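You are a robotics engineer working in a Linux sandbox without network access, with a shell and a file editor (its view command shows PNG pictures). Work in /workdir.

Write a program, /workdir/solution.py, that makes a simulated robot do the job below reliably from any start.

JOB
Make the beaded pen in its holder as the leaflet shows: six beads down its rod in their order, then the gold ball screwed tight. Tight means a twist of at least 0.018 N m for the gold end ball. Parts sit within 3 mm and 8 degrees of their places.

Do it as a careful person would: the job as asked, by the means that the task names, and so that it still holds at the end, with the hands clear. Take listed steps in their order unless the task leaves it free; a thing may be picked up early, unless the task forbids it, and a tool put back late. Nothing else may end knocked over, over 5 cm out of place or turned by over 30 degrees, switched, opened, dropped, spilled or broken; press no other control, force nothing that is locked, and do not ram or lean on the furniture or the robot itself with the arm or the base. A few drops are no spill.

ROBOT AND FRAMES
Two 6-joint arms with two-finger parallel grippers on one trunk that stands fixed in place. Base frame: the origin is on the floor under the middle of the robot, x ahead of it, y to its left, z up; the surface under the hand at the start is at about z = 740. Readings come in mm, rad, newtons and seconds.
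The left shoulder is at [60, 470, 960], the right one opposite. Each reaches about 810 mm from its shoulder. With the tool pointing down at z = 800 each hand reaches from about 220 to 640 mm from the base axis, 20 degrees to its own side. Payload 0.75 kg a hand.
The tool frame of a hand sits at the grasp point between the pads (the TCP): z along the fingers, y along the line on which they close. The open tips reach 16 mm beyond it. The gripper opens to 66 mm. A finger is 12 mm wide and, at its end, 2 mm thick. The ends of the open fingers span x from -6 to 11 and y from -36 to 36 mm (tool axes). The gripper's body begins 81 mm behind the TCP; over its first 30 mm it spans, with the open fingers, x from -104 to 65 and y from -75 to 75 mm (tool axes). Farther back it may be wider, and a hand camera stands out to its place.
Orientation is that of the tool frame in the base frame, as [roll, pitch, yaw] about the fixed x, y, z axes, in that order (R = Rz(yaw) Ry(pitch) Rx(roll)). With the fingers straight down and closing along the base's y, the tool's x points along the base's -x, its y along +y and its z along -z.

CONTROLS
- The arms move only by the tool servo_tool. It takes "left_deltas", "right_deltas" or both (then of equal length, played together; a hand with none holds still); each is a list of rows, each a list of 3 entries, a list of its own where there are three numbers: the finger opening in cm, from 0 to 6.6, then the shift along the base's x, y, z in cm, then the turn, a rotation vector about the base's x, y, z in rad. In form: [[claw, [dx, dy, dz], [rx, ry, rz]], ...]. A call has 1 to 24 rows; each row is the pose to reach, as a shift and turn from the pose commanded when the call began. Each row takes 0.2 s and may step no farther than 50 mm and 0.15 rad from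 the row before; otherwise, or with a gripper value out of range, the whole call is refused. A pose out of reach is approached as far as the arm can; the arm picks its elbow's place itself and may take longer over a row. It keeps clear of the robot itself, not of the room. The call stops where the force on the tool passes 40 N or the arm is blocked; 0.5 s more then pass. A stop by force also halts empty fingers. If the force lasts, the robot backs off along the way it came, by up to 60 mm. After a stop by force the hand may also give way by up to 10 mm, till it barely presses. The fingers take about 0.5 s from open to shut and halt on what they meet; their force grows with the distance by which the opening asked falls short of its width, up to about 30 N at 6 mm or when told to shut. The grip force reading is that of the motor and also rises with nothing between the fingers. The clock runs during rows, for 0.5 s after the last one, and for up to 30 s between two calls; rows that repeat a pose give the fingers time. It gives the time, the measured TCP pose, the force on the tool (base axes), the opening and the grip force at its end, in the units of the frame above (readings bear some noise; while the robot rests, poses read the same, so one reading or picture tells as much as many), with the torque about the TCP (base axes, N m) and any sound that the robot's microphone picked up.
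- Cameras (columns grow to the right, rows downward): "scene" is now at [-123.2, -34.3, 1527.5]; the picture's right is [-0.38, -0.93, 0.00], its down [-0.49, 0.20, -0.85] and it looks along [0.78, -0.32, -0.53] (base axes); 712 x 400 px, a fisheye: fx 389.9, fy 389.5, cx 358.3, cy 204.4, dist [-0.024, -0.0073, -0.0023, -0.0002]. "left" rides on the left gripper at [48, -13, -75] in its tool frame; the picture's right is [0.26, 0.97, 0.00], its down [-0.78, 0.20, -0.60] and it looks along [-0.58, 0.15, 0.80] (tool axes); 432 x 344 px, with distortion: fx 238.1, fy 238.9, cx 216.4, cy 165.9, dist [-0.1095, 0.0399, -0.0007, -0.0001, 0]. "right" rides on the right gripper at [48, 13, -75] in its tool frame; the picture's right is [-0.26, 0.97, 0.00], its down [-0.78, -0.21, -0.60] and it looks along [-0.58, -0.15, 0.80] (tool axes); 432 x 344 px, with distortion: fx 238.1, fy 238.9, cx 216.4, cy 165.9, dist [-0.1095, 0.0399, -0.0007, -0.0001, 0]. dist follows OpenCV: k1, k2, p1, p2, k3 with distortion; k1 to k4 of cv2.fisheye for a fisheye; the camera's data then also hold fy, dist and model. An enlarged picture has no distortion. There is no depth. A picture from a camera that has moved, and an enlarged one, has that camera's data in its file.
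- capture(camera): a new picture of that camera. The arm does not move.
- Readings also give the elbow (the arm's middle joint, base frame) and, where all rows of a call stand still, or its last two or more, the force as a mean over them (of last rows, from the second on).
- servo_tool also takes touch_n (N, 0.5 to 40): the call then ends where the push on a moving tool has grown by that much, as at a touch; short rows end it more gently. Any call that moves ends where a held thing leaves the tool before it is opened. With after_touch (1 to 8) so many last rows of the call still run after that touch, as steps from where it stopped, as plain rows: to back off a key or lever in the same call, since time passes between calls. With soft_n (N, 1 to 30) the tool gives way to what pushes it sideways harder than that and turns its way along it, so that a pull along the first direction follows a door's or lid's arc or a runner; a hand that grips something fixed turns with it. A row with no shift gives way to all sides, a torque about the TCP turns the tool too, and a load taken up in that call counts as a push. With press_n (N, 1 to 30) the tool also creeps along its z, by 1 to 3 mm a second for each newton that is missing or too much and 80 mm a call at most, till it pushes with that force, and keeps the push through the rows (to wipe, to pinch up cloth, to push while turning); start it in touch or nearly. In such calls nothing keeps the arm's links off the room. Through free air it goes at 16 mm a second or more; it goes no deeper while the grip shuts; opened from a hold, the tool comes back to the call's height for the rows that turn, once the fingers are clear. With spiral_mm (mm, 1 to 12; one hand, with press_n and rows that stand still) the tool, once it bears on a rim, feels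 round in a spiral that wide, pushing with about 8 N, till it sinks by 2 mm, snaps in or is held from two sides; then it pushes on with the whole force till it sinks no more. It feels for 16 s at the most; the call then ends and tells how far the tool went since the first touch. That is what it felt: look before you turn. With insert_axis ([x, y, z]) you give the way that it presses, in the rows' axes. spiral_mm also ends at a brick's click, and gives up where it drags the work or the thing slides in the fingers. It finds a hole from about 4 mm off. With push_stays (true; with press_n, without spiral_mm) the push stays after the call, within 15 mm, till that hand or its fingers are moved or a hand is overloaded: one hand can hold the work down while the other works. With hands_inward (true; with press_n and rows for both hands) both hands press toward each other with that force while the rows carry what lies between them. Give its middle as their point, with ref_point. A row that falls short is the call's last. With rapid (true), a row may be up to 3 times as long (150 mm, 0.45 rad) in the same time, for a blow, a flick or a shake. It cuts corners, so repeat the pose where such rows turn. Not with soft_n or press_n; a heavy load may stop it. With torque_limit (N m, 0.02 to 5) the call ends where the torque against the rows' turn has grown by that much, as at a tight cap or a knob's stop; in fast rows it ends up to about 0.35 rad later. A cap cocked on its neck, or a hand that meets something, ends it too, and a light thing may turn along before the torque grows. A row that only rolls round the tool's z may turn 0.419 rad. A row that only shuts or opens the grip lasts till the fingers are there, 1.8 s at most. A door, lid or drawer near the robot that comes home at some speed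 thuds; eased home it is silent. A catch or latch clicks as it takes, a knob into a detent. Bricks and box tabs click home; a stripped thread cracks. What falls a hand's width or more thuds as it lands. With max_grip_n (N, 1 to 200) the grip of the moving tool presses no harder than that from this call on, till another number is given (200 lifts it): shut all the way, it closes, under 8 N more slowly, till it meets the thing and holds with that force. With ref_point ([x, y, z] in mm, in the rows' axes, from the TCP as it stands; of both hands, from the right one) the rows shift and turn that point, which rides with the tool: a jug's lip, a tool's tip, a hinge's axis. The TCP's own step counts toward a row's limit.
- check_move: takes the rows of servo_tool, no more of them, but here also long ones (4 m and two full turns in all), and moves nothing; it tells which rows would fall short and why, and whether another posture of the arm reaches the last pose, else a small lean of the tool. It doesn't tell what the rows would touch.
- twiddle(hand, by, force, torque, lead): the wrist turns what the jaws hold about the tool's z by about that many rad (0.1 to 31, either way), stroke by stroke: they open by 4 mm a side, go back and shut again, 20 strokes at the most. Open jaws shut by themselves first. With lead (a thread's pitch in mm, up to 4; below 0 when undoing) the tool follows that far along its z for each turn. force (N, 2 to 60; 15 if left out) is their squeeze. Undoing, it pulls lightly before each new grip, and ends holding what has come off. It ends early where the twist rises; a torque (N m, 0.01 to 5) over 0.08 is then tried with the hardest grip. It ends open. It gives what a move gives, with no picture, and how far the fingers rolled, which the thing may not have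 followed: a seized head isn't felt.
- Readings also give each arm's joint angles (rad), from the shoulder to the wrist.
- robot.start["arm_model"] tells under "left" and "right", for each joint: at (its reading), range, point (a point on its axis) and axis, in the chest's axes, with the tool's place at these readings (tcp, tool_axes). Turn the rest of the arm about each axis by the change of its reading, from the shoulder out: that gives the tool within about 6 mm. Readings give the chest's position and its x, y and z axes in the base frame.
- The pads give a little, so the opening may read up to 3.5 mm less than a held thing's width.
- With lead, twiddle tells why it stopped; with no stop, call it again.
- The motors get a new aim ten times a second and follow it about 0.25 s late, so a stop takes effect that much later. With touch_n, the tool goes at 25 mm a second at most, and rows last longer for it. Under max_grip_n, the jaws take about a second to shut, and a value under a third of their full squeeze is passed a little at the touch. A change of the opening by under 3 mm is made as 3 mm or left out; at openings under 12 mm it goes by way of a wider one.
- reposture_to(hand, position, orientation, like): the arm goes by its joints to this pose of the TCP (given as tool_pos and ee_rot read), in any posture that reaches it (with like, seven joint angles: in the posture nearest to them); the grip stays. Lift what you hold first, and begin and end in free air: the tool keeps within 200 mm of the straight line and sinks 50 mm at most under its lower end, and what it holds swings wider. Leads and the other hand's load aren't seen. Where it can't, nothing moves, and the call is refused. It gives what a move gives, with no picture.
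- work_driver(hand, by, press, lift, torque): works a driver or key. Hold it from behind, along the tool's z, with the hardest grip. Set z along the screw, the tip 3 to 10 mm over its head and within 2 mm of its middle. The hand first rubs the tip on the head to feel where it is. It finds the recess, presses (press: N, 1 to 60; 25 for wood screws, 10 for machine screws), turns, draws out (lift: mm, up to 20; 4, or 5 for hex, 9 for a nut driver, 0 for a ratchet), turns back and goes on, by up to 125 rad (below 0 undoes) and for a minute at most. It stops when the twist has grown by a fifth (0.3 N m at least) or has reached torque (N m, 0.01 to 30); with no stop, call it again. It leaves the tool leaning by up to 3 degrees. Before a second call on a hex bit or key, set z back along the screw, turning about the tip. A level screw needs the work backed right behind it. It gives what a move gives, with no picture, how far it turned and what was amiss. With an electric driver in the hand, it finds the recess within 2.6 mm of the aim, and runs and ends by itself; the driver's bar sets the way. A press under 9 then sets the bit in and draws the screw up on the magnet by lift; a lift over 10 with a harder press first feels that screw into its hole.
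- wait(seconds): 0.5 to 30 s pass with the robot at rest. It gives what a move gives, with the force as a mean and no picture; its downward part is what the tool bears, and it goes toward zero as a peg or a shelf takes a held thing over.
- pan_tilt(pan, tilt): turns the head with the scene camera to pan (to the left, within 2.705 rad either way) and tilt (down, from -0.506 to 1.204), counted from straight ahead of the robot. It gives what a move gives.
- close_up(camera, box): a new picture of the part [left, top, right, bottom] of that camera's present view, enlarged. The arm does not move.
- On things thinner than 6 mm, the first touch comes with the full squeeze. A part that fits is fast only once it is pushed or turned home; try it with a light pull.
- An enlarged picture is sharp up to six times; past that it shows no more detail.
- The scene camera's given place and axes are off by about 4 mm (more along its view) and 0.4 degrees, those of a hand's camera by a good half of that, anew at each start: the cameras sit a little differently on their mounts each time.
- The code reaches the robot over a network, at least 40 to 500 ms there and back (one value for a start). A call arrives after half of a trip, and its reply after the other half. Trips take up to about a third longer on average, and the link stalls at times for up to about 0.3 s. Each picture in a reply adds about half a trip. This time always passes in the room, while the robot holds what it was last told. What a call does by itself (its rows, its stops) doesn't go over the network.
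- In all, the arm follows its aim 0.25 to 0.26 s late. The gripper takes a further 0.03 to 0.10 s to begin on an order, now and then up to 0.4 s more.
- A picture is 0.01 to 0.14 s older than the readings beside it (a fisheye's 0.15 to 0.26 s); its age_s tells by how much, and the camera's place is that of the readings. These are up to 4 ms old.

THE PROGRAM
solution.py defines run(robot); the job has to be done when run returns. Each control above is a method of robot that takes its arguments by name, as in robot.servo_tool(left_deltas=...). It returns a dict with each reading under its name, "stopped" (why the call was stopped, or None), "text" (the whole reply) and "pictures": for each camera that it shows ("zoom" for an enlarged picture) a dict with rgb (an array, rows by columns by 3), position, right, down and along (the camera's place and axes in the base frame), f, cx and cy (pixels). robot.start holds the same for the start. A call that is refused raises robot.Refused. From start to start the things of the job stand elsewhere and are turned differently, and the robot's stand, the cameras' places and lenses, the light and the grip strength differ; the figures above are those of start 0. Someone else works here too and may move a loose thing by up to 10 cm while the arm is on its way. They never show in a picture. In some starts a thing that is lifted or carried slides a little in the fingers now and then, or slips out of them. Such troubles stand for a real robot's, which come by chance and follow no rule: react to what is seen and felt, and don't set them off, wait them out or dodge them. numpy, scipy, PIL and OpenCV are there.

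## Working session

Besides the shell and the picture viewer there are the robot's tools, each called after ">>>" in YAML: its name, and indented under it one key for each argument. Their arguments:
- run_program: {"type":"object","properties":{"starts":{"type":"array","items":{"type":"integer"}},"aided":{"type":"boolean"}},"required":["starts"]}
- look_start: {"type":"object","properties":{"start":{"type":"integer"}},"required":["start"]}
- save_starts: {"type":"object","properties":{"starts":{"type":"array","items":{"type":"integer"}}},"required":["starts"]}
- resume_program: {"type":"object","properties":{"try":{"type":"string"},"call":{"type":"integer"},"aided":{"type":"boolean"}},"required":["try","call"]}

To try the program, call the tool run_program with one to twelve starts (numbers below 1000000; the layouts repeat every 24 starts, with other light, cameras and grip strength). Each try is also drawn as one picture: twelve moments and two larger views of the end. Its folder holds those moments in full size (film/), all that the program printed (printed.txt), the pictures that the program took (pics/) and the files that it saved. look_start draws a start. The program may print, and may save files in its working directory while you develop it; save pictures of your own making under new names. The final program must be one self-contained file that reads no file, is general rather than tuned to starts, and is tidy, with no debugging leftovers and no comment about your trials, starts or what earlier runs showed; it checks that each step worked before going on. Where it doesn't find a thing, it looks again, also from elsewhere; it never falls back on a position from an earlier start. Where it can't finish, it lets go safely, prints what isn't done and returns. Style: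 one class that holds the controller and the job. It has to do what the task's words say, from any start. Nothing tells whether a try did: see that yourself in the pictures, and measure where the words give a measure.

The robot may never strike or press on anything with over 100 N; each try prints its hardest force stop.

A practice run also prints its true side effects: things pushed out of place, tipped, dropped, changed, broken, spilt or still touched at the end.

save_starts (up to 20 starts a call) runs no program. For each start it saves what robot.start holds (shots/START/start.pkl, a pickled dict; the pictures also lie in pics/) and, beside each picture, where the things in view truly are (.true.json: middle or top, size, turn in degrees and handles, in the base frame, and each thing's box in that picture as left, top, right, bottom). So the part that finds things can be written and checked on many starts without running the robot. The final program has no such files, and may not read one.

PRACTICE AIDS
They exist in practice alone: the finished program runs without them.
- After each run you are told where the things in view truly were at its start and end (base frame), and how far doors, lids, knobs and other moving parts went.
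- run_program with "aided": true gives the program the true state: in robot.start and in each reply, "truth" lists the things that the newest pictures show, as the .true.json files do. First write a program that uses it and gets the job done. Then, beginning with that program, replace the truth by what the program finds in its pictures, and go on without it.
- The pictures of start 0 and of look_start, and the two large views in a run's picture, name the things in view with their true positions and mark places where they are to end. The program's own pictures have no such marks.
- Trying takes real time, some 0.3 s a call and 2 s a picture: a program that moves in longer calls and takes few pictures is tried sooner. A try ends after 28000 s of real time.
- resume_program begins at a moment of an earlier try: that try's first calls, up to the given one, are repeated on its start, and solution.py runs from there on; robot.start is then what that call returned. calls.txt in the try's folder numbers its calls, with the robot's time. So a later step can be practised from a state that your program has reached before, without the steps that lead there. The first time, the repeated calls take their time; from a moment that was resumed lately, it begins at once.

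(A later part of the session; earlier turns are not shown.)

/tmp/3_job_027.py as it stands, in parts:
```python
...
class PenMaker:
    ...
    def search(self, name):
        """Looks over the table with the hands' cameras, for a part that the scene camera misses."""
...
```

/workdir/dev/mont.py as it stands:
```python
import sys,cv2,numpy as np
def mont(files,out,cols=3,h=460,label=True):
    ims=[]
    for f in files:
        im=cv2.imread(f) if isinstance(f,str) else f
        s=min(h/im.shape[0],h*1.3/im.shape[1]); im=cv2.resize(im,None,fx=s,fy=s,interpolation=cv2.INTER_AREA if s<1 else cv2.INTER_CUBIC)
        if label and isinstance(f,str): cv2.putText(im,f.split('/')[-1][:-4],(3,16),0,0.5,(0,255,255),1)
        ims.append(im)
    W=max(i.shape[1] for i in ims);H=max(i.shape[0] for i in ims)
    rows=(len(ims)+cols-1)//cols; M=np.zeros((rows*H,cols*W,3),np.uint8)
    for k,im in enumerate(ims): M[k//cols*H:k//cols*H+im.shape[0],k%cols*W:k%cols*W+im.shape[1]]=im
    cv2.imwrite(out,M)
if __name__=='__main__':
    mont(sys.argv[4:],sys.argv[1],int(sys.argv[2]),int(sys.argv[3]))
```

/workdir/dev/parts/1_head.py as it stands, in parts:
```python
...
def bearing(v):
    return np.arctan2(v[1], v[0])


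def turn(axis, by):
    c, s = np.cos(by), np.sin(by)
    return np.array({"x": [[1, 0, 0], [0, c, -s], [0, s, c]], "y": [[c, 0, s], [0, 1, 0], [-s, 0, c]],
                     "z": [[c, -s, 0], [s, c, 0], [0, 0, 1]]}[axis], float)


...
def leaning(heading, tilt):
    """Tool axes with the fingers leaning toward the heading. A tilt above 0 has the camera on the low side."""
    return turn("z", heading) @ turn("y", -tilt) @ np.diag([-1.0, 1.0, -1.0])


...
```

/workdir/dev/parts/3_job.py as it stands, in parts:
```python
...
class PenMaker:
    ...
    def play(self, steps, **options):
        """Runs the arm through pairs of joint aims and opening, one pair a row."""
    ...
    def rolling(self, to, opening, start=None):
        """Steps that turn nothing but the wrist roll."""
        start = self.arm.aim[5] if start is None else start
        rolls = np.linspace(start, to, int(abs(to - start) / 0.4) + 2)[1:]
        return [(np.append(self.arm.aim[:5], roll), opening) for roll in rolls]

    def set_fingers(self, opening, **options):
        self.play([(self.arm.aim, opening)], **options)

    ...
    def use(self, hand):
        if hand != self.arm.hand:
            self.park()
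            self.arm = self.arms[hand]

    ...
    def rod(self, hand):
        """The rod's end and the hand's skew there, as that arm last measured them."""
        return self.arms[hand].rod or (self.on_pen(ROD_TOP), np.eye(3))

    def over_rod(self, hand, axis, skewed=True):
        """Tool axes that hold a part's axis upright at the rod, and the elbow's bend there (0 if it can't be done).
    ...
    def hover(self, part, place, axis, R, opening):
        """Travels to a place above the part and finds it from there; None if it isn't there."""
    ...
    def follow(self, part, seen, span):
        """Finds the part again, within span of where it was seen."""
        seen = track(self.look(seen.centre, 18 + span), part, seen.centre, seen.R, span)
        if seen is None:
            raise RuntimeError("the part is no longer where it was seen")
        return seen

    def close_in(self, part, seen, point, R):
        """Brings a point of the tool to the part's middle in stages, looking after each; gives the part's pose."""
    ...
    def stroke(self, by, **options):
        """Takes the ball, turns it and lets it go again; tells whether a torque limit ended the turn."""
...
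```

```bash
cd /workdir && grep -n "> tighten" runs/029_start11/log.txt | head; awk '$1>=470 && $1<=640' runs/029_start11/log.txt | grep -v "= move" | grep -E "stroke|STOPPED|gap|NONE|RAISE|> |purp|set_fingers" | cut -c1-190 | head -150
```

```text
480: 396  581.9 > tighten l
768: 635  847.1 > tighten l
787: 653  870.0 > tighten l
808: 673  893.9 > tighten l
834: 698  922.3 > tighten l
858: 721  948.0 > tighten l
 471  666.0  = set_fingers 0 -> 15.2 F=[5.5 -5.9 -0.6] M=-0.072
 472  667.5  STOPPED stopped in row 3 (left hand): the torque grew by the amount asked [0.5, -0.5, -0.2] [-0.02, -0.01, -0.08] 14.4
 473  668.6  = set_fingers 26 -> 25.5 F=[-1.8 2.3 -0.8] M=-0.003
 473  668.6  = stroke by=1.31 resisted=True elbow=0.91 before: gold@473:[475.0, 10.0, 918.0] t0 y91 pink@473:[475.0, 10.0, 829.0] t0 y-90
 476  669.6  track #116 purp d=[0.4 -0.3 -2.2] tool=[5.7 5.6 23.4] axis=[-0.3 -0.5]+ sc=0.69 hole=0.35 0.1s
 476  669.6  gap 19.70 [-0.4 0.3 19.7] gold@476:[475.0, 10.0, 918.0] t0 y91
 476  669.6  > close_in l gold . [0.5 0.0 7.5] R
 481  675.2  = set_fingers 0 -> 15.2 F=[-4.3 4.9 -0.3] M=0.024
 482  677.1  STOPPED stopped in row 4 (left hand): the torque grew by the amount asked [-1.8, 1.1, -0.1] [0.02, 0.12, -0.03] 14.8
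 483  678.1  = set_fingers 26 -> 25.5 F=[-2.0 2.5 -0.4] M=-0.060
 483  678.1  = stroke by=1.31 resisted=True elbow=0.87 before: gold@483:[474.0, 11.0, 918.0] t0 y38 pink@483:[475.0, 10.0, 829.0] t0 y-90
 486  679.4  track #119 purp d=[0.8 -0.5 -2.2] tool=[5.2 2.5 23.0] axis=[0.8 -3.0]+ sc=0.71 hole=0.21 0.1s
 486  679.4  gap 19.69 [-0.8 0.5 19.7] gold@486:[474.0, 11.0, 918.0] t0 y38
 486  679.4  > close_in l gold . [0.5 0.0 7.5] R
 489  683.2  = set_fingers 0 -> 14.8 F=[2.7 -1.8 -0.4] M=0.002
 490  684.8  STOPPED stopped in row 4 (left hand): the torque grew by the amount asked [-1.3, 0.0, 0.3] [0.08, 0.03, -0.07] 15.2
 491  685.9  = set_fingers 26 -> 26.3 F=[0.2 0.1 0.6] M=-0.070
 491  685.9  = stroke by=1.31 resisted=True elbow=0.92 before: gold@491:[474.0, 10.0, 918.0] t1 y-4 pink@491:[475.0, 10.0, 829.0] t1 y-90
 494  687.1  track #122 purp d=[-0.2 -0.5 -2.3] tool=[4.8 1.7 22.1] axis=[6.6 -2.5]+ sc=0.72 hole=0.25 0.1s
 494  687.1  gap 19.84 [0.2 0.5 19.8] gold@494:[474.0, 10.0, 918.0] t1 y-4
 494  687.1  > close_in l gold . [0.5 0.0 7.5] R
 499  692.6  = set_fingers 0 -> 15.2 F=[-0.2 2.8 -0.5] M=-0.043
 500  694.5  STOPPED stopped in row 4 (left hand): the torque grew by the amount asked [0.0, 1.0, -0.3] [0.08, 0.05, -0.03] 15.2
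 501  695.5  = set_fingers 26 -> 25.9 F=[-3.2 4.0 -1.4] M=0.030
 501  695.5  = stroke by=1.31 resisted=True elbow=0.87 before: gold@501:[474.0, 10.0, 918.0] t0 y-54 pink@501:[475.0, 10.0, 829.0] t0 y-90
 504  696.7  track #125 purp d=[0.6 -0.2 -2.0] tool=[6.9 3.8 23.6] axis=[0.5 -3.2]+ sc=0.70 hole=0.21 0.1s
 504  696.7  gap 19.50 [-0.6 0.2 19.5] gold@504:[474.0, 10.0, 918.0] t0 y-54
 504  696.7  > close_in l gold . [0.5 0.0 7.5] R
 505  698.6  = set_fingers 0 -> 15.2 F=[0.6 0.5 0.2] M=-0.023
 506  700.3  STOPPED stopped in row 4 (left hand): the torque grew by the amount asked [0.4, -0.2, -0.5] [0.07, -0.02, -0.01] 14.8
 507  701.4  = set_fingers 26 -> 25.5 F=[2.5 -2.7 0.9] M=-0.022
 507  701.4  = stroke by=1.31 resisted=True elbow=0.88 before: gold@507:[475.0, 10.0, 918.0] t0 y-93 pink@507:[475.0, 10.0, 829.0] t0 y-90
 510  702.6  track #127 purp d=[0.7 0.3 -2.0] tool=[3.9 6.2 22.8] axis=[1.8 -4.8]+ sc=0.65 hole=0.26 0.1s
 510  702.6  gap 19.47 [-0.7 -0.3 19.5] gold@510:[475.0, 10.0, 918.0] t0 y-93
 510  702.6  > close_in l gold . [0.5 0.0 7.5] R
 515  708.2  = set_fingers 0 -> 15.2 F=[-3.2 3.2 0.1] M=-0.075
 516  710.0  STOPPED stopped in row 4 (left hand): the torque grew by the amount asked [0.1, 1.3, -0.4] [-0.01, 0.0, -0.02] 14.8
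 517  711.1  = set_fingers 26 -> 25.9 F=[-1.9 2.4 -0.9] M=-0.046
 517  711.1  = stroke by=1.31 resisted=True elbow=0.87 before: gold@517:[475.0, 10.0, 917.0] t0 y-143 pink@517:[475.0, 10.0, 829.0] t0 y-90
 520  712.3  track #130 purp d=[0.5 0.3 -1.9] tool=[3.4 4.9 21.7] axis=[-2.0 3.7]+ sc=0.65 hole=0.21 0.1s
 520  712.3  gap 19.45 [-0.5 -0.3 19.4] gold@520:[475.0, 10.0, 917.0] t0 y-143
 520  712.3  > close_in l gold . [0.5 0.0 7.5] R
 524  716.9  = set_fingers 0 -> 15.2 F=[-1.8 1.4 0.7] M=0.077
 525  719.3  STOPPED stopped in row 4 (left hand): the torque grew by the amount asked [-1.2, 0.8, -0.1] [0.06, 0.03, -0.06] 15.5
 526  720.3  = set_fingers 26 -> 26.6 F=[-3.1 1.9 -1.9] M=0.022
 526  720.3  = stroke by=1.31 resisted=True elbow=0.90 before: gold@526:[475.0, 11.0, 917.0] t0 y157 pink@526:[475.0, 10.0, 829.0] t0 y-90
 529  721.8  track #133 purp d=[0.5 -0.6 -1.5] tool=[6.3 3.0 22.7] axis=[-2.0 2.7]+ sc=0.68 hole=0.25 0.1s
 529  721.8  gap 19.04 [-0.5 0.6 19.0] gold@529:[475.0, 11.0, 917.0] t0 y157
 529  721.8  > close_in l gold . [0.5 0.0 7.5] R
 530  724.0  = set_fingers 0 -> 15.5 F=[-2.4 2.8 0.5] M=-0.017
 531  725.7  STOPPED stopped in row 4 (left hand): the torque grew by the amount asked [2.3, -1.8, 0.4] [0.1, 0.05, -0.06] 15.5
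 532  726.8  = set_fingers 26 -> 26.3 F=[3.9 -3.4 0.5] M=-0.006
 532  726.8  = stroke by=1.31 resisted=True elbow=0.91 before: gold@532:[475.0, 10.0, 917.0] t0 y112 pink@532:[475.0, 10.0, 829.0] t0 y-90
 535  728.0  track #135 purp d=[0.8 -0.3 -1.3] tool=[1.0 2.8 21.5] axis=[-2.7 0.5]+ sc=0.67 hole=0.26 0.1s
 535  728.0  gap 18.80 [-0.8 0.3 18.8] gold@535:[475.0, 10.0, 917.0] t0 y112
 535  728.0  > close_in l gold . [0.5 0.0 7.5] R
 541  734.9  = set_fingers 0 -> 15.5 F=[-5.1 4.3 -0.2] M=0.003
 543  739.0  = set_fingers 26 -> 25.9 F=[-1.9 0.4 -0.1] M=-0.036
 543  739.0  = stroke by=1.31 resisted=False elbow=0.86 before: gold@543:[474.0, 10.0, 917.0] t0 y39 pink@543:[475.0, 10.0, 829.0] t0 y-92
 545  740.8  > close_in l gold . [0.5 0.0 7.5] R
 549  745.1  = set_fingers 0 -> 16.3 F=[0.7 -2.7 -0.2] M=0.043
 551  749.1  = set_fingers 26 -> 25.9 F=[1.0 -0.6 -0.5] M=0.036
 551  749.1  = stroke by=1.81 resisted=False elbow=0.90 before: gold@551:[474.0, 11.0, 917.0] t1 y-65 pink@551:[475.0, 10.0, 829.0] t1 y-90
 553  750.8  > close_in l gold . [0.5 0.0 7.5] R
 556  758.1  = set_fingers 0 -> 16.3 F=[-3.7 3.6 1.7] M=-0.033
 557  760.0  STOPPED stopped in row 4 (left hand): the torque grew by the amount asked [1.0, -2.3, -0.6] [0.07, 0.07, -0.08] 14.4
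 558  761.0  = set_fingers 26 -> 26.3 F=[2.5 -2.0 -0.3] M=-0.075
 558  761.0  = stroke by=1.81 resisted=True elbow=0.89 before: gold@558:[476.0, 11.0, 917.0] t1 y-126 pink@558:[475.0, 10.0, 829.0] t1 y-90
 561  762.1  track #142 purp d=[0.4 -0.8 -0.7] tool=[1.1 3.1 16.7] axis=[-2.5 2.4]+ sc=0.67 hole=0.26 0.1s
 561  762.1  gap 18.25 [-0.4 0.8 18.2] gold@561:[476.0, 11.0, 917.0] t1 y-126
 561  762.1  > close_in l gold . [0.5 0.0 7.5] R
 574  776.0  = set_fingers 0 -> 15.2 F=[6.8 -7.0 0.9] M=-0.049
 575  777.8  STOPPED stopped in row 4 (left hand): the torque grew by the amount asked [-0.6, 0.2, 0.2] [0.05, 0.01, -0.05] 15.2
 576  778.7  = set_fingers 26 -> 25.9 F=[-5.1 4.1 -0.7] M=0.019
 576  778.7  = stroke by=1.31 resisted=True elbow=0.92 before: gold@576:[475.0, 10.0, 917.0] t0 y178 pink@576:[475.0, 10.0, 829.0] t0 y-90
 579  780.0  track #146 purp d=[0.6 -0.4 -0.7] tool=[3.5 4.1 19.8] axis=[-1.0 0.6]+ sc=0.68 hole=0.27 0.1s
 579  780.0  gap 18.25 [-0.6 0.4 18.2] gold@579:[475.0, 10.0, 917.0] t0 y178
 579  780.0  > close_in l gold . [0.5 0.0 7.5] R
 587  789.7  = set_fingers 0 -> 15.2 F=[1.7 -1.9 -0.8] M=-0.052
 588  791.5  STOPPED stopped in row 4 (left hand): the torque grew by the amount asked [-0.1, 0.6, 0.3] [0.11, -0.02, -0.09] 15.2
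 589  792.5  = set_fingers 26 -> 26.3 F=[0.0 2.4 0.2] M=-0.048
 589  792.5  = stroke by=1.31 resisted=True elbow=0.92 before: gold@589:[475.0, 11.0, 917.0] t0 y132 pink@589:[475.0, 10.0, 829.0] t0 y-90
 592  793.8  track #149 purp d=[0.3 -0.4 -0.6] tool=[4.5 3.3 25.9] axis=[-4.0 4.9]+ sc=0.68 hole=0.21 0.1s
 592  793.8  gap 18.12 [-0.3 0.4 18.1] gold@592:[475.0, 11.0, 917.0] t0 y132
 592  793.8  > close_in l gold . [0.5 0.0 7.5] R
 595  797.5  = set_fingers 0 -> 14.8 F=[-6.4 5.4 0.3] M=0.031
 597  801.4  = set_fingers 26 -> 25.9 F=[-0.2 0.2 -0.2] M=0.027
 597  801.4  = stroke by=1.31 resisted=False elbow=0.88 before: gold@597:[475.0, 11.0, 916.0] t0 y61 pink@597:[475.0, 10.0, 829.0] t0 y-92
 599  803.0  > close_in l gold . [0.5 0.0 7.5] R
 608  811.8  = set_fingers 0 -> 15.5 F=[6.8 -6.9 1.5] M=0.013
 610  815.1  = set_fingers 26 -> 25.9 F=[3.3 -5.5 -0.5] M=0.078
 610  815.1  = stroke by=1.81 resisted=False elbow=0.89 before: gold@610:[477.0, 10.0, 916.0] t1 y-30 pink@610:[476.0, 10.0, 829.0] t1 y-90
 612  816.9  > close_in l gold . [0.5 0.0 7.5] R
 615  819.9  = set_fingers 0 -> 15.9 F=[-7.2 7.4 -0.2] M=-0.012
 617  824.7  = set_fingers 26 -> 26.3 F=[-0.8 1.3 0.0] M=0.008
 617  824.7  = stroke by=1.81 resisted=False elbow=0.86 before: gold@617:[475.0, 10.0, 916.0] t0 y-121 pink@617:[475.0, 10.0, 829.0] t0 y-90
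 619  826.4  > close_in l gold . [0.5 0.0 7.5] R
 622  829.6  = set_fingers 0 -> 16.3 F=[6.7 -7.7 1.0] M=0.042
 624  832.9  = set_fingers 26 -> 25.9 F=[-2.5 1.6 -0.8] M=0.022
 624  832.9  = stroke by=1.81 resisted=False elbow=0.90 before: gold@624:[475.0, 10.0, 916.0] t0 y149 pink@624:[475.0, 10.0, 829.0] t0 y-90
 626  834.7  > close_in l gold . [0.5 0.0 7.5] R
 627  836.2  = set_fingers 0 -> 16.3 F=[-2.1 2.0 -0.4] M=-0.060
 628  839.1  STOPPED stopped in row 5 (left hand): the torque grew by the amount asked [-0.1, -1.1, 0.1] [0.08, 0.04, -0.05] 15.5
 629  840.1  = set_fingers 26 -> 25.5 F=[-0.6 0.7 -0.3] M=0.003
 629  840.1  = stroke by=1.81 resisted=True elbow=0.90 before: gold@629:[475.0, 10.0, 916.0] t0 y59 pink@629:[475.0, 10.0, 829.0] t0 y-90
 632  841.4  track #160 purp NONE
 632  841.4  RAISE RuntimeError("the last bead doesn't show on the rod")
 632  841.4 > clear_hand l
 635  847.1 > tighten l
 638  851.7  > close_in l gold . [0.5 0.0 7.5] R
```

```bash
cd /workdir && ls runs/029_start11/dbg | grep jpg | sed -n 145,166p | tr '\n' ' '; python3 dev/mont.py /tmp/m1.png 5 300 $(ls runs/029_start11/dbg/1{46,49,52,54,56,58,59,60,61,62}_*.jpg); ls runs/029_start11; grep -n "purple" runs/029_start11/printed.txt | head
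```

```text
145_578_track_gold.jpg 146_579_track_purp.jpg 147_586_track_gold.jpg 148_591_track_gold.jpg 149_592_track_purp.jpg 150_594_track_gold.jpg 151_599_track_gold.jpg 152_605_track_gold.jpg 153_607_track_gold.jpg 154_612_track_gold.jpg 155_614_track_gold.jpg 156_619_track_gold.jpg 157_621_track_gold.jpg 158_626_track_gold.jpg 159_631_track_gold.jpg 160_632_track_purp.jpg 161_638_recog_gold.jpg 162_640_track_gold.jpg 163_644_track_gold.jpg 164_649_track_gold.jpg 165_650_track_purp.jpg 166_656_recog_gold.jpg calls.txt
dbg
film
film.png
log.txt
pics
printed.txt
solution.py
```

View /tmp/m1.png

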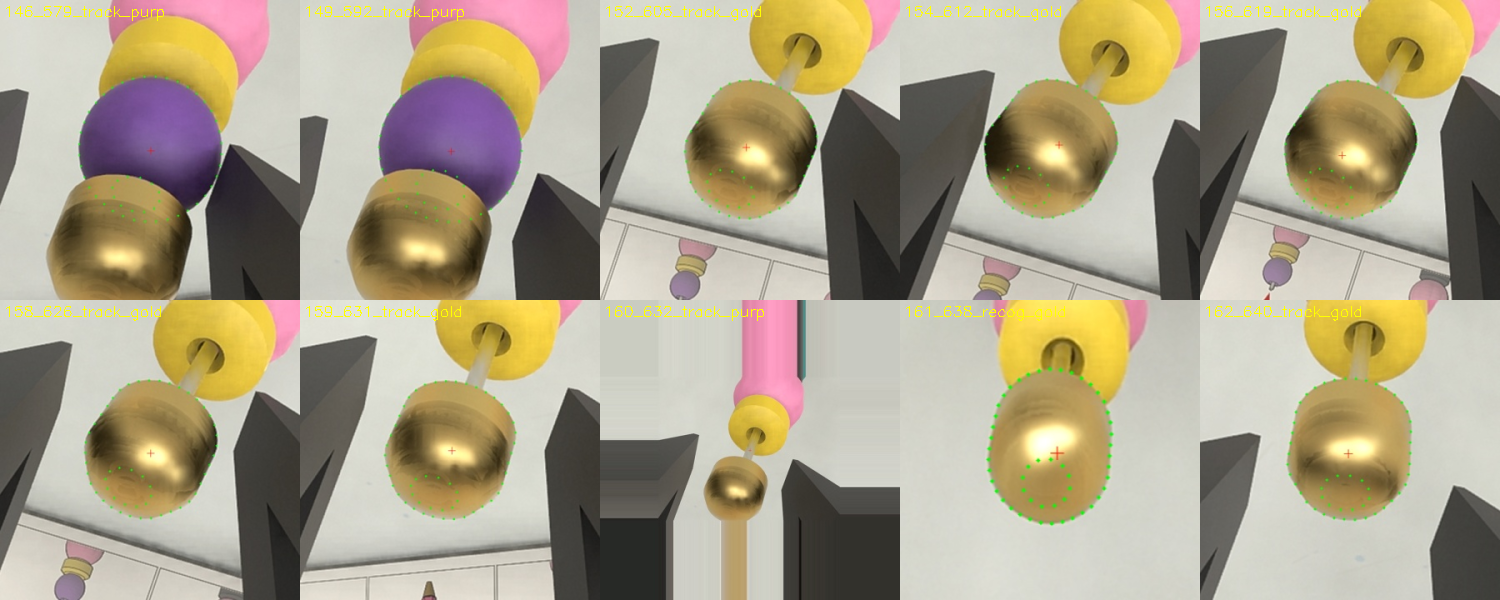

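```bash
cd /workdir && python3 dev/mont.py /tmp/m1.png 4 360 $(ls runs/029_start11/dbg/1{48,50,51,52}_*.jpg); awk '$1>=589 && $1<=606' runs/029_start11/log.txt | cut -c1-220; sed -n 590,606p runs/029_start11/calls.txt | cut -c1-250
```

```text
 589  792.5  = set_fingers 26 -> 26.3 F=[0.0 2.4 0.2] M=-0.048
 589  792.5  = stroke by=1.31 resisted=True elbow=0.92 before: gold@589:[475.0, 11.0, 917.0] t0 y132 pink@589:[475.0, 10.0, 829.0] t0 y-90
 591  793.8  track #148 gold d=[-0.2 0.6 -0.3] tool=[-0.8 0.6 8.8] axis=[-0.8 0.5]+ sc=0.87 hole=0.00 0.1s
 592  793.8  track #149 purp d=[0.3 -0.4 -0.6] tool=[4.5 3.3 25.9] axis=[-4.0 4.9]+ sc=0.68 hole=0.21 0.1s
 592  793.8  gap 18.12 [-0.3 0.4 18.1] gold@592:[475.0, 11.0, 917.0] t0 y132
 592  793.8  = is_down False gold@592:[475.0, 11.0, 917.0] t0 y132
 592  793.8  > close_in l gold . [0.5 0.0 7.5] R
 593  795.7   = move err=[-0.4 -0.4 -0.7] dq=[3 -3 9 -8 -9 19] -+-++- sag=[-1 -11 175 8 -139] drag=[5 15 12]
 594  795.7   track #150 gold d=[0.4 0.0 0.0] tool=[0.6 -0.0 5.7] axis=[-1.1 0.6]+ sc=0.85 hole=0.00 0.1s
 595  797.5  = set_fingers 0 -> 14.8 F=[-6.4 5.4 0.3] M=0.031
 597  801.4  = set_fingers 26 -> 25.9 F=[-0.2 0.2 -0.2] M=0.027
 597  801.4  = stroke by=1.31 resisted=False elbow=0.88 before: gold@597:[475.0, 11.0, 916.0] t0 y61 pink@597:[475.0, 10.0, 829.0] t0 y-92
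 599  803.0  track #151 gold d=[-0.6 -0.9 -0.1] tool=[4.4 -1.3 2.7] axis=[0.7 0.2]+ sc=0.88 hole=0.00 0.1s
 599  803.0  > close_in l gold . [0.5 0.0 7.5] R
 600  804.4   = move err=[0.0 3.2 -3.6] dq=[0 -4 17 -12 -6 8] --+++- sag=[-1 -12 181 1 -142] drag=[5 14 8]
 601  805.7   = move err=[0.3 1.5 -0.9] dq=[0 0 1 -7 4 3] -+-++- sag=[-1 -12 181 -3 -140] drag=[5 14 8]
 602  806.7   = move err=[-3.7 -2.6 -0.8] dq=[8 -2 6 -1 -3 16] ++-+++ sag=[2 -13 185 -3 -142] drag=[3 14 8]
 603  807.8   = move err=[-1.1 -0.6 -0.4] dq=[3 1 -1 -4 3 4] -+-++- sag=[3 -13 184 -5 -142] drag=[4 14 8]
 604  808.9   = move err=[0.4 -1.3 0.7] dq=[1 1 -2 0 -4 0] -+-+-- sag=[3 -13 184 -5 -144] drag=[4 14 8]
 605  808.9   track #152 gold d=[0.4 0.6 -0.2] tool=[1.1 1.8 6.8] axis=[0.5 0.2]+ sc=0.90 hole=0.00 0.1s
 606  810.2   = move err=[1.1 0.6 -0.4] dq=[-2 -3 8 -1 -10 -4] --++-- sag=[3 -14 187 -5 -149] drag=[4 13 6]
590 793.8 s servo_tool
591 793.9 s close_up
592 794.3 s close_up
593 795.7 s servo_tool
594 795.9 s close_up
595 797.5 s servo_tool
596 799.7 s servo_tool
597 801.4 s servo_tool
598 803.0 s servo_tool
599 803.2 s close_up
600 804.4 s servo_tool
601 805.7 s servo_tool
602 806.7 s servo_tool
603 807.8 s servo_tool
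604 808.9 s servo_tool
605 809.0 s close_up
606 810.2 s servo_tool
```

View /tmp/m1.png

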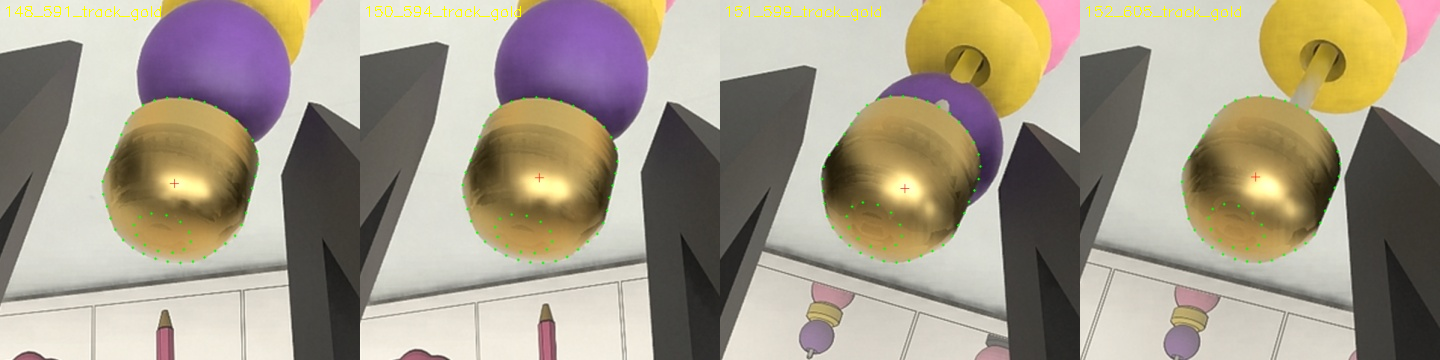

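```bash
cd /workdir && cat > /tmp/drift.py <<'E'
import re,glob,numpy as np,sys
np.set_printoptions(precision=1,suppress=True,linewidth=160)
for f in sorted(glob.glob(f'runs/{sys.argv[1]}_*/log.txt')):
    L=open(f).read().split('> tighten',1)
    if len(L)<2: continue
    last=None;before=None;D=[];B=[];A=[]
    for l in L[1].splitlines():
        m=re.search(r'(track|recog) #\d+ gold .*tool=\[(.*?)\]',l)
        if m:
            last=np.array(m[2].split(),float)
            if before is not None: D.append(last-before);B.append(before);A.append(last);before=None
        if 'set_fingers 0 ' in l: before=last
    D,B,A=map(np.array,(D,B,A))
    print(f[5:-8],len(D),'before',B.mean(0),B.std(0),'drift',D.mean(0),D.std(0),'after z min/max',A[:,2].min(),A[:,2].max(),'x',A[:,0].min(),A[:,0].max())
E
python3 /tmp/drift.py 027; python3 /tmp/drift.py 029; grep -n "def stroke" -A48 /tmp/3_job_027.py | head -70; grep -n "def tighten" -A45 /tmp/3_job_027.py | head -60
```

```text
029_start0 20 before [ 0.4 -0.2  7.5] [0.7 1.  1.2] drift [-0.5  0.5 -0.2] [1.7 1.3 1.7] after z min/max 2.9 11.4 x -4.2 2.2
029_start1 16 before [ 0.3 -0.4  6.6] [0.6 0.8 0.9] drift [-0.3  0.1  0.4] [1.4 1.7 1.7] after z min/max 2.7 9.9 x -2.7 2.5
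029_start11 35 before [ 1.1 -0.1  6.4] [0.7 0.7 0.9] drift [-1.   0.8 -1.1] [2.2 1.7 2.5] after z min/max -1.2 11.7 x -4.8 4.8
029_start2 41 before [ 0.6 -0.5  6.8] [0.7 0.7 0.8] drift [-1.6  0.5 -2. ] [2.9 1.9 3.9] after z min/max -5.8 10.6 x -7.0 5.5
029_start3 28 before [ 0.7 -0.5  6.6] [0.6 0.7 0.9] drift [-1.5 -0.2 -3. ] [2.  1.9 4.5] after z min/max -5.3 8.5 x -4.7 2.9
029_start5 19 before [ 1.  -0.2  6.9] [0.7 0.7 0.7] drift [0.1 0.2 0.3] [1.3 1.3 1.6] after z min/max 2.4 11.0 x -1.0 3.3
029_start9 42 before [0.9 0.2 6.4] [0.7 0.7 0.9] drift [0.2 1.  1.7] [ 5.1  1.7 14.9] after z min/max -3.0 100.7 x -4.2 30.7
503:    def stroke(self, by):
504-        """Takes the ball lightly and turns it; gives by how much that was harder than turning the empty hand."""
505-        arm = self.arm
506-        way = SIDE[arm.hand]
507-        self.play([(arm.aim, 0), *self.rolling(arm.aim[5] + way * by, 0)], max_grip_n=8)
508-        if self.reading[arm.hand + "_opening"] < 12:
509-            raise RuntimeError("the fingers have lost the ball")
510-        twist = self.twist()
511-        self.play([(arm.aim, 26), *self.rolling(arm.aim[5] + way * 0.08, 26)])
512-        return twist - self.twist()
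513-
514-    def tighten(self):
515-        """Turns the ball stroke by stroke with the wrist roll, till it is down and the fingers slip round it.
516-
517-        The hand stands as upright as its reach allows; the more it leans, the shorter its strokes must be.
518-        """
519-        ball, plans = PARTS[BALL], list(product(np.arange(0.21, 0.8, 0.02), SIDE))
520-        tilt, hand = max(plans, key=lambda plan: min(self.over_rod(plan[1], -turn("y", plan[0])[:, 2])[1], 0.78))
521-        self.use(hand)
522-        arm = self.arm
523-        tip, arm.skew = self.rod(hand)
524-        R = leaning(bearing(tip - SHOULDER[hand]), tilt)
525-        seen = self.hover(ball, tip + 4 * UP, UP, R, 26)
526-        if seen is None:
527-            raise RuntimeError("the ball isn't on the rod")
528-        middle, most = arm.aim[5], np.arcsin(min(0.27 / np.sin(tilt), 1))
529-        start, turned, slips = 0, 0, 0
530-        while turned < 70:
531-            seen = self.close_in(ball, seen, SPIN_POINT, R @ turn("z", start))
532-            end = min(0.6 + turned / 3, most)
533-            turned += end - start
534-            slips = slips + 1 if self.stroke(end - start) > 0.04 else 0
535-            start = 0 if slips == 2 else -min(turned / 3, most)
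536-            self.play(self.rolling(middle + SIDE[hand] * start, 26))
537-            seen = self.follow(ball, seen, 5)
538-            if slips == 2:
539-                bead = self.find_stub(seen.centre - 3 * UP, 6) - STUB * UP
540-                if np.linalg.norm(seen.centre - bead) < SCREWED + 0.8:
541-                    return
542-                slips = 0
543-        raise RuntimeError("the ball doesn't come tight")
544-
545-    # The job
546-
547-    def persist(self, step, *args):
548-        """Runs a step; after each failure the hand is emptied and taken away, and the step is tried again."""
549-        for tries_left in range(5, -1, -1):
550-            try:
551-                return step(*args)
514:    def tighten(self):
515-        """Turns the ball stroke by stroke with the wrist roll, till it is down and the fingers slip round it.
516-
517-        The hand stands as upright as its reach allows; the more it leans, the shorter its strokes must be.
518-        """
519-        ball, plans = PARTS[BALL], list(product(np.arange(0.21, 0.8, 0.02), SIDE))
520-        tilt, hand = max(plans, key=lambda plan: min(self.over_rod(plan[1], -turn("y", plan[0])[:, 2])[1], 0.78))
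521-        self.use(hand)
522-        arm = self.arm
523-        tip, arm.skew = self.rod(hand)
524-        R = leaning(bearing(tip - SHOULDER[hand]), tilt)
525-        seen = self.hover(ball, tip + 4 * UP, UP, R, 26)
526-        if seen is None:
527-            raise RuntimeError("the ball isn't on the rod")
528-        middle, most = arm.aim[5], np.arcsin(min(0.27 / np.sin(tilt), 1))
529-        start, turned, slips = 0, 0, 0
530-        while turned < 70:
531-            seen = self.close_in(ball, seen, SPIN_POINT, R @ turn("z", start))
532-            end = min(0.6 + turned / 3, most)
533-            turned += end - start
534-            slips = slips + 1 if self.stroke(end - start) > 0.04 else 0
535-            start = 0 if slips == 2 else -min(turned / 3, most)
536-            self.play(self.rolling(middle + SIDE[hand] * start, 26))
537-            seen = self.follow(ball, seen, 5)
538-            if slips == 2:
539-                bead = self.find_stub(seen.centre - 3 * UP, 6) - STUB * UP
540-                if np.linalg.norm(seen.centre - bead) < SCREWED + 0.8:
541-                    return
542-                slips = 0
543-        raise RuntimeError("the ball doesn't come tight")
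544-
545-    # The job
546-
547-    def persist(self, step, *args):
548-        """Runs a step; after each failure the hand is emptied and taken away, and the step is tried again."""
549-        for tries_left in range(5, -1, -1):
550-            try:
551-                return step(*args)
552-            except (RuntimeError, self.robot.Refused) as trouble:
553-                print("Setback:", trouble)
554-                self.clear_hand()
555-                if not tries_left:
556-                    raise RuntimeError(trouble) from None
557-
558-    def clear_hand(self):
559-        """Sets down whatever the hand still holds and parks it."""/tmp/drift.py:14: RuntimeWarning: Mean of empty slice.
  print(f[5:-8],len(D),'before',B.mean(0),B.std(0),'drift',D.mean(0),D.std(0),'after z min/max',A[:,2].min(),A[:,2].max(),'x',A[:,0].min(),A[:,0].max())
numpy/_core/_methods.py:144: RuntimeWarning: invalid value encountered in scalar divide
  ret = ret.dtype.type(ret / rcount)
numpy/_core/_methods.py:222: RuntimeWarning: Degrees of freedom <= 0 for slice
  ret = _var(a, axis=axis, dtype=dtype, out=out, ddof=ddof,
numpy/_core/_methods.py:180: RuntimeWarning: invalid value encountered in divide
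  arrmean = um.true_divide(arrmean, div, out=arrmean,
numpy/_core/_methods.py:214: RuntimeWarning: invalid value encountered in scalar divide
  ret = ret.dtype.type(ret / rcount)
Traceback (most recent call last):
  File "/tmp/drift.py", line 14, in <module>
    print(f[5:-8],len(D),'before',B.mean(0),B.std(0),'drift',D.mean(0),D.std(0),'after z min/max',A[:,2].min(),A[:,2].max(),'x',A[:,0].min(),A[:,0].max())
                                                                                                  ~^^^^^
IndexError: too many indices for array: array is 1-dimensional, but 2 were indexed
```

```bash
cd /workdir && sed -i "s/if 'set_fingers 0 ' in l: before=last/if 'set_fingers 0 ' in l or '= stroke' in l and '027' in f: before=last/" /tmp/drift.py && python3 /tmp/drift.py 027 2>&1 | tail -9; sed -n '/> tighten/,$p' runs/027_start2/log.txt | cut -c1-170 | sed -n 20,50p
```

```text
027_start10 30 before [ 1. -1.  7.] [0.6 0.6 0.8] drift [-0.2  0.   0. ] [1.6 1.1 1.3] after z min/max 3.8 9.6 x -3.5 3.0
027_start4 11 before [ 1.9 -0.2  7.2] [0.7 0.6 0.9] drift [0.1 0.2 0.5] [1.7 1.3 1.9] after z min/max 3.7 11.8 x -0.9 5.3
027_start6 18 before [ 1.5 -0.2  7.3] [1.  0.6 0.9] drift [-0.3  0.2 -0. ] [1.5 1.2 2.1] after z min/max 3.6 10.9 x -2.2 5.8
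027_start8 20 before [ 0.8 -0.3  6.7] [0.7 0.8 1.1] drift [0.3 0.3 0.6] [1.7 1.7 1.8] after z min/max 0.4 12.3 x -1.6 5.1
027_start9 23 before [0.9 0.6 6.2] [0.7 0.7 0.6] drift [0.2 0.3 0.1] [0.9 1.2 1.2] after z min/max 2.2 9.0 x -1.2 3.4
```

```bash
cd /workdir && cp dev/parts/3_job.py /tmp/3_job_029.py && python3 - <<'E'
import re
p='dev/parts/3_job.py'; s=open(p).read()
a=s.index('    def stroke(self, by'); b=s.index('    # The job\n')
s=s[:a]+'''    def stroke(self, start, end):
        """Takes the ball, turns it by the wrist roll alone from start to end, lets it go and turns back."""
        arm = self.arm
        middle = arm.aim[5] - SIDE[arm.hand] * start
        self.set_fingers(0, max_grip_n=TURNING_GRIP)
        if self.reading[arm.hand + "_opening"] < 12:
            raise RuntimeError("the fingers have missed the ball")
        self.play(self.rolling(middle + SIDE[arm.hand] * end, 0))
        self.set_fingers(26)
        self.play(self.rolling(middle - SIDE[arm.hand] * end, 26))

    def tighten(self):
        """Turns the ball stroke by stroke, till it is down on the last bead and the fingers only slip round it.

        The hand stands as upright as its reach allows; the more it leans, the shorter its strokes must be.
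        """
        ball, plans = PARTS[BALL], list(product(np.arange(0.21, 0.8, 0.02), SIDE))
        tilt, hand = max(plans, key=lambda plan: min(self.over_rod(plan[1], -turn("y", plan[0])[:, 2])[1], 0.78))
        self.use(hand)
        tip, self.arm.skew = self.rod(hand)
        R = leaning(bearing(tip - SHOULDER[hand]), tilt)
        seen = self.hover(ball, tip + 4 * UP, UP, R, 26)
        if seen is None:
            raise RuntimeError("the ball isn't on the rod")
        start, end, heights = 0, min(0.25 / np.sin(tilt), 0.65), []
        window = int(5 / end)
        for _ in range(int(45 / end)):
            seen = self.close_in(ball, seen, SPIN_POINT, R @ turn("z", start))
            self.stroke(start, end)
            start, seen = -end, self.follow(ball, seen, 5)
            heights.append(np.linalg.norm(seen.centre - self.find_last_bead(seen.centre - SCREWED * UP, 6)))
            earlier, lately = heights[-window - 4:1 - window], heights[-5:]
            if len(earlier) == 5 and np.median(earlier) - 0.2 < np.median(lately) < SCREWED + 1.5:
                return
        raise RuntimeError("the ball doesn't come tight")

'''+s[b:]
open(p,'w').write(s)
E
grep -n "find_stub\|last_bead" dev/parts/*.py; grep -n "def last_bead" -A14 dev/parts/2_vision.py
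```

```text
dev/parts/2_vision.py:266:def last_bead(pic, centre, span):
dev/parts/3_job.py:419:    def find_stub(self, tip, span):
dev/parts/3_job.py:421:        bead = last_bead(self.look(tip - STUB * UP, span + 16), tip - STUB * UP, span)
dev/parts/3_job.py:454:                tip = self.find_stub(tip, 6)
dev/parts/3_job.py:472:        bead = last_bead(pic, seat, 6)
dev/parts/3_job.py:482:            find, depths = self.find_stub, (2, 6)
dev/parts/3_job.py:538:            heights.append(np.linalg.norm(seen.centre - self.find_last_bead(seen.centre - SCREWED * UP, 6)))
266:def last_bead(pic, centre, span):
267-    """The middle of the bead that tops the full stack, or None if it doesn't show within span of centre."""
268-    seen = track(pic, PARTS[LAST_BEAD], centre, np.eye(3), span, freedom=0.05)
269-    return seen.centre if seen else None
270-
271-
272-def rod_merit(view, r, length, slant):
273-    """For each place, how much it looks like the round, glinting top of a grey bar that hangs from it at this slant."""
274-    field, light = grain(view, 0.014), cv2.GaussianBlur(np.log(view["tone"].min(2)), (0, 0), 0.15 * r)
275-    ring = np.zeros((2 * int(r) + 1,) * 2, np.uint8)
276-    glint = light - cv2.dilate(light, cv2.circle(ring, (int(r),) * 2, int(0.75 * r), 1))
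277-    glint = np.clip(cv2.dilate(glint * view["clear"], np.ones((7, 7))) / 0.15, 0, 1)
278-    cap = np.array([(np.cos(a), -np.sin(a)) for a in np.linspace(0.3, np.pi - 0.3, 15)])
279-    top = match(field, cap * r, cap, 0.7 / 15) + 0.8 * glint
280-    shaft, beyond = np.arange(0, length), np.arange(-4.5 * r, -1.3 * r)
```

```bash
cd /workdir && sed -n '/> tighten/,$p' runs/029_start9/log.txt | grep -E "stroke|RAISE|> tighten|STOPPED" | grep -v "torque grew" | sed -E 's/elbow=.*before://; s/pink@[0-9]+://' | cut -c1-130 | head -60; for r in runs/027_* runs/026_*; do echo $r $(sed -n '/> tighten/,$p' $r/log.txt | grep -E "RAISE" | cut -c1-100); done
```

```text
 462  675.6 > tighten l
 473  694.0  = stroke by=0.60 resisted=False  gold@473:[525.0, 60.0, 919.0] t0 y55 [525.0, 60.0, 829.0] t0 y-90
 482  703.5  = stroke by=1.00 resisted=False  gold@482:[525.0, 61.0, 919.0] t0 y-11 [525.0, 60.0, 829.0] t0 y-89
 487  710.4  = stroke by=1.38 resisted=False  gold@487:[526.0, 60.0, 919.0] t0 y-80 [525.0, 60.0, 829.0] t0 y-90
 494  719.5  = stroke by=1.69 resisted=True  gold@494:[526.0, 60.0, 918.0] t0 y-150 [525.0, 60.0, 829.0] t0 y-90
 504  729.4  = stroke by=1.24 resisted=True  gold@504:[525.0, 59.0, 918.0] t0 y168 [525.0, 60.0, 829.0] t0 y-90
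 517  743.8  = stroke by=1.24 resisted=False  gold@517:[525.0, 61.0, 918.0] t0 y114 [525.0, 60.0, 829.0] t0 y-90
 524  752.2  = stroke by=1.69 resisted=True  gold@524:[525.0, 61.0, 918.0] t0 y53 [525.0, 60.0, 829.0] t0 y-90
 534  761.8  = stroke by=1.24 resisted=True  gold@534:[526.0, 60.0, 918.0] t0 y9 [525.0, 60.0, 829.0] t0 y-90
 546  774.5  = stroke by=1.24 resisted=True  gold@546:[523.0, 60.0, 919.0] t1 y149 [524.0, 60.0, 829.0] t1 y-90
 556  784.6  = stroke by=1.24 resisted=False  gold@556:[524.0, 60.0, 919.0] t0 y75 [525.0, 60.0, 829.0] t0 y-90
 563  792.8  = stroke by=1.69 resisted=False  gold@563:[524.0, 60.0, 919.0] t0 y-17 [525.0, 60.0, 829.0] t0 y-90
 570  801.6  = stroke by=1.69 resisted=True  gold@570:[525.0, 60.0, 918.0] t0 y-95 [525.0, 60.0, 829.0] t0 y-90
 583  814.6  = stroke by=1.24 resisted=False  gold@583:[526.0, 61.0, 918.0] t1 y-157 [525.0, 60.0, 829.0] t1 y-91
 588  821.9  = stroke by=1.69 resisted=True  gold@588:[527.0, 60.0, 918.0] t1 y146 [525.0, 60.0, 829.0] t1 y-91
 594  828.1  = stroke by=1.24 resisted=True  gold@594:[525.0, 60.0, 918.0] t0 y95 [525.0, 60.0, 829.0] t0 y-89
 600  834.6  = stroke by=1.24 resisted=True  gold@600:[524.0, 60.0, 918.0] t1 y47 [525.0, 60.0, 829.0] t1 y-90
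 609  843.5  = stroke by=1.24 resisted=True  gold@609:[525.0, 60.0, 918.0] t0 y11 [525.0, 60.0, 829.0] t0 y-90
 617  851.4  = stroke by=1.24 resisted=True  gold@617:[527.0, 60.0, 918.0] t1 y-43 [526.0, 60.0, 829.0] t1 y-90
 625  859.8  = stroke by=1.24 resisted=False  gold@625:[526.0, 59.0, 918.0] t1 y-106 [525.0, 60.0, 829.0] t1 y-90
 634  870.9  = stroke by=1.69 resisted=True  gold@634:[527.0, 60.0, 918.0] t1 y-176 [525.0, 59.0, 829.0] t1 y-90
 645  882.6  = stroke by=1.24 resisted=True  gold@645:[525.0, 59.0, 917.0] t0 y127 [525.0, 60.0, 829.0] t0 y-90
 658  896.4  = stroke by=1.24 resisted=True  gold@658:[525.0, 60.0, 917.0] t0 y93 [525.0, 60.0, 829.0] t0 y-90
 668  907.3  = stroke by=1.24 resisted=False  gold@668:[526.0, 60.0, 917.0] t0 y26 [525.0, 60.0, 829.0] t0 y-90
 684  925.3  = stroke by=1.69 resisted=True  gold@684:[525.0, 60.0, 917.0] t0 y-36 [525.0, 60.0, 829.0] t0 y-90
 690  931.7  = stroke by=1.24 resisted=True  gold@690:[524.0, 60.0, 917.0] t0 y-81 [525.0, 60.0, 829.0] t0 y-90
 701  943.4  = stroke by=1.24 resisted=True  gold@701:[524.0, 60.0, 917.0] t1 y-145 [525.0, 60.0, 829.0] t0 y-90
 706  950.4  STOPPED stopped in row 4 (left hand): the held thing left the tool [-1.3, 3.1, -0.8] [-0.01, -0.06, -0.04] 0.0
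 706  950.4  RAISE RuntimeError('the left arm stopped short: stopped in row 4 (left hand): the held thing left the tool; the comma
 711  957.4 > tighten l
 724  974.1  = stroke by=0.60 resisted=False  gold@724:[524.0, 61.0, 917.0] t1 y125 [525.0, 60.0, 829.0] t0 y-90
 735  985.3  = stroke by=1.00 resisted=False  gold@735:[525.0, 60.0, 917.0] t0 y75 [525.0, 60.0, 829.0] t0 y-90
 745  997.0  = stroke by=1.38 resisted=True  gold@745:[524.0, 61.0, 916.0] t1 y-2 [525.0, 60.0, 829.0] t0 y-90
 751 1003.5  = stroke by=1.24 resisted=True  gold@751:[524.0, 60.0, 916.0] t1 y-50 [525.0, 60.0, 829.0] t0 y-90
 757 1010.0  = stroke by=1.24 resisted=True  gold@757:[524.0, 60.0, 916.0] t0 y-85 [525.0, 60.0, 829.0] t0 y-90
 767 1020.3  = stroke by=1.24 resisted=True  gold@767:[524.0, 60.0, 916.0] t0 y-131 [525.0, 60.0, 829.0] t0 y-90
 776 1029.3  = stroke by=1.24 resisted=True  gold@776:[525.0, 60.0, 916.0] t0 y-171 [525.0, 60.0, 829.0] t0 y-90
 782 1035.6  = stroke by=1.24 resisted=True  gold@782:[525.0, 59.0, 916.0] t0 y138 [525.0, 60.0, 829.0] t0 y-90
 792 1045.5  = stroke by=1.24 resisted=True  gold@792:[525.0, 60.0, 916.0] t0 y96 [525.0, 60.0, 829.0] t0 y-90
 801 1055.0  = stroke by=1.24 resisted=True  gold@801:[524.0, 59.0, 916.0] t0 y35 [525.0, 60.0, 829.0] t0 y-90
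 807 1061.5  = stroke by=0.80 resisted=True  gold@807:[525.0, 60.0, 916.0] t0 y11 [525.0, 60.0, 829.0] t0 y-90
 822 1077.6  = stroke by=1.24 resisted=True  gold@822:[526.0, 60.0, 916.0] t0 y-64 [525.0, 60.0, 829.0] t0 y-90
 832 1087.8  = stroke by=0.80 resisted=True  gold@832:[525.0, 60.0, 916.0] t0 y-105 [525.0, 60.0, 829.0] t0 y-90
 842 1097.3  = stroke by=0.80 resisted=False  gold@842:[525.0, 60.0, 915.0] t0 y-167 [525.0, 60.0, 829.0] t0 y-90
 850 1104.6  = stroke by=0.80 resisted=False  gold@850:[525.0, 61.0, 915.0] t1 y144 [525.0, 60.0, 829.0] t0 y-90
runs/027_start1
runs/027_start10 333 528.7 RAISE RuntimeError('the left arm stopped short: stopped in row 3 (left hand): the force
runs/027_start11
runs/027_start2
runs/027_start4
runs/027_start6 422 655.5 RAISE RuntimeError('the right arm stopped short: stopped in row 6 (right hand): the hel
runs/027_start8 403 639.8 RAISE RuntimeError('the left arm stopped short: stopped in row 9 (left hand): the held
runs/027_start9 430 596.2 RAISE RuntimeError('the left arm stopped short: stopped in row 5 (left hand): the force
runs/026_start0 500 678.2 RAISE RuntimeError('the right arm stopped short: stopped in row 6 (right hand): the hel
runs/026_start3 539 757.3 RAISE RuntimeError('the left arm stopped short: stopped in row 6 (left hand): the held
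runs/026_start5 390 558.2 RAISE RuntimeError('the left arm stopped short: stopped in row 6 (left hand): the held
runs/026_start7 551 766.0 RAISE RuntimeError('the right arm stopped short: stopped in row 6 (right hand): the hel 735 1211.9 RAISE RuntimeError("the ball doesn't come tight") 758 1240.9 RAISE RuntimeError('the right arm stopped short: stopped in row 4 (right hand): the hel 786 1282.9 RAISE RuntimeError('the right arm stopped short: stopped in row 1 (right hand): the for
```

```bash
cd /workdir && for x in "027_start10 333" "027_start9 430" "027_start6 422" "027_start8 403"; do set -- $x; echo "== $x"; awk -v c=$2 '$1>=c-9 && $1<=c' runs/$1/log.txt | grep -v "= move" | cut -c1-200 | tail -7; done; grep -h -i "hardest" runs/02[679]_*/printed.txt | head -20
```

```text
== 027_start10 333
 328  521.1  recog #75 gold d=[0.6 -0.1 3.3] tool=[8.6 0.6 59.3] axis=[1.2 -0.7]+ sc=0.90 hole=0.00 0.4s
 328  521.1  > close_in l gold . [0.5 0.0 7.5] R
 330  523.6   track #76 gold d=[-0.4 0.2 0.5] tool=[6.4 -0.8 22.8] axis=[-1.6 1.5]+ sc=0.90 hole=0.00 0.1s
 332  525.6   track #77 gold d=[0.0 -0.1 -0.2] tool=[1.0 -1.1 6.8] axis=[-1.9 1.7]+ sc=0.90 hole=0.00 0.1s
 333  528.7  STOPPED stopped in row 3 (left hand): the force on the tool passed its limit at 40 N (the readings are from after the stop); the commanded pose is now the measured one
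 333  528.7  RAISE RuntimeError('the left arm stopped short: stopped in row 3 (left hand): the force on the tool passed its limit at 40 N (the readings are from after the stop); the commanded pose is 
 333  528.7 > clear_hand l
== 027_start9 430
 427  591.3  = twist 0.096 op=26.2 F=[-0.5 -0.7 0.8]
 427  591.3  = stroke by=1.58 extra=0.020 elbow=0.90 gold@427:[526.0, 60.0, 915.0] t0 y-56 pink@367:[525.0, 60.0, 829.0] t0 y-89
 429  593.0  track #104 gold d=[-0.1 1.5 -0.2] tool=[1.7 1.8 6.5] axis=[-0.8 0.8]+ sc=0.80 hole=0.00 0.1s
 429  593.0  > close_in l gold . [0.5 0.0 7.5] R
 430  596.2  STOPPED stopped in row 5 (left hand): the force on the tool passed its limit at 40 N (the readings are from after the stop); the commanded pose is now the measured one
 430  596.2  RAISE RuntimeError('the left arm stopped short: stopped in row 5 (left hand): the force on the tool passed its limit at 40 N (the readings are from after the stop); the commanded pose is 
 430  596.2 > clear_hand l
== 027_start6 422
 415  645.1  = stroke by=3.14 extra=0.025 elbow=0.86 gold@415:[475.0, -41.0, 915.0] t0 y-158 pink@415:[475.0, -40.0, 829.0] t0 y-90
 417  647.8  track #99 gold d=[0.8 -0.5 0.1] tool=[5.8 -1.0 6.8] axis=[0.0 0.4]+ sc=0.90 hole=0.00 0.1s
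 417  647.8  > close_in r gold . [0.5 0.0 7.5] R
 421  652.2   track #100 gold d=[-0.1 -0.1 -0.1] tool=[0.8 -0.2 8.2] axis=[-0.1 0.6]+ sc=0.91 hole=0.00 0.1s
 422  655.5  STOPPED stopped in row 6 (right hand): the held thing left the tool; the commanded pose is now the measured one
 422  655.5  RAISE RuntimeError('the right arm stopped short: stopped in row 6 (right hand): the held thing left the tool; the commanded pose is now the measured one')
 422  655.5 > clear_hand r
== 027_start8 403
 400  632.9  = twist 0.040 op=26.2 F=[2.5 -2.7 -0.9]
 400  632.9  = stroke by=3.14 extra=0.036 elbow=0.95 gold@400:[474.0, 60.0, 914.0] t0 y-128 pink@400:[475.0, 60.0, 829.0] t0 y-90
 402  635.4  track #101 gold d=[-0.6 -0.0 -0.1] tool=[0.5 -1.9 8.3] axis=[1.0 1.2]+ sc=0.93 hole=0.00 0.1s
 402  635.4  > close_in l gold . [0.5 0.0 7.5] R
 403  639.8  STOPPED stopped in row 9 (left hand): the held thing left the tool; the commanded pose is now the measured one
 403  639.8  RAISE RuntimeError('the left arm stopped short: stopped in row 9 (left hand): the held thing left the tool; the commanded pose is now the measured one')
 403  639.8 > clear_hand l
```

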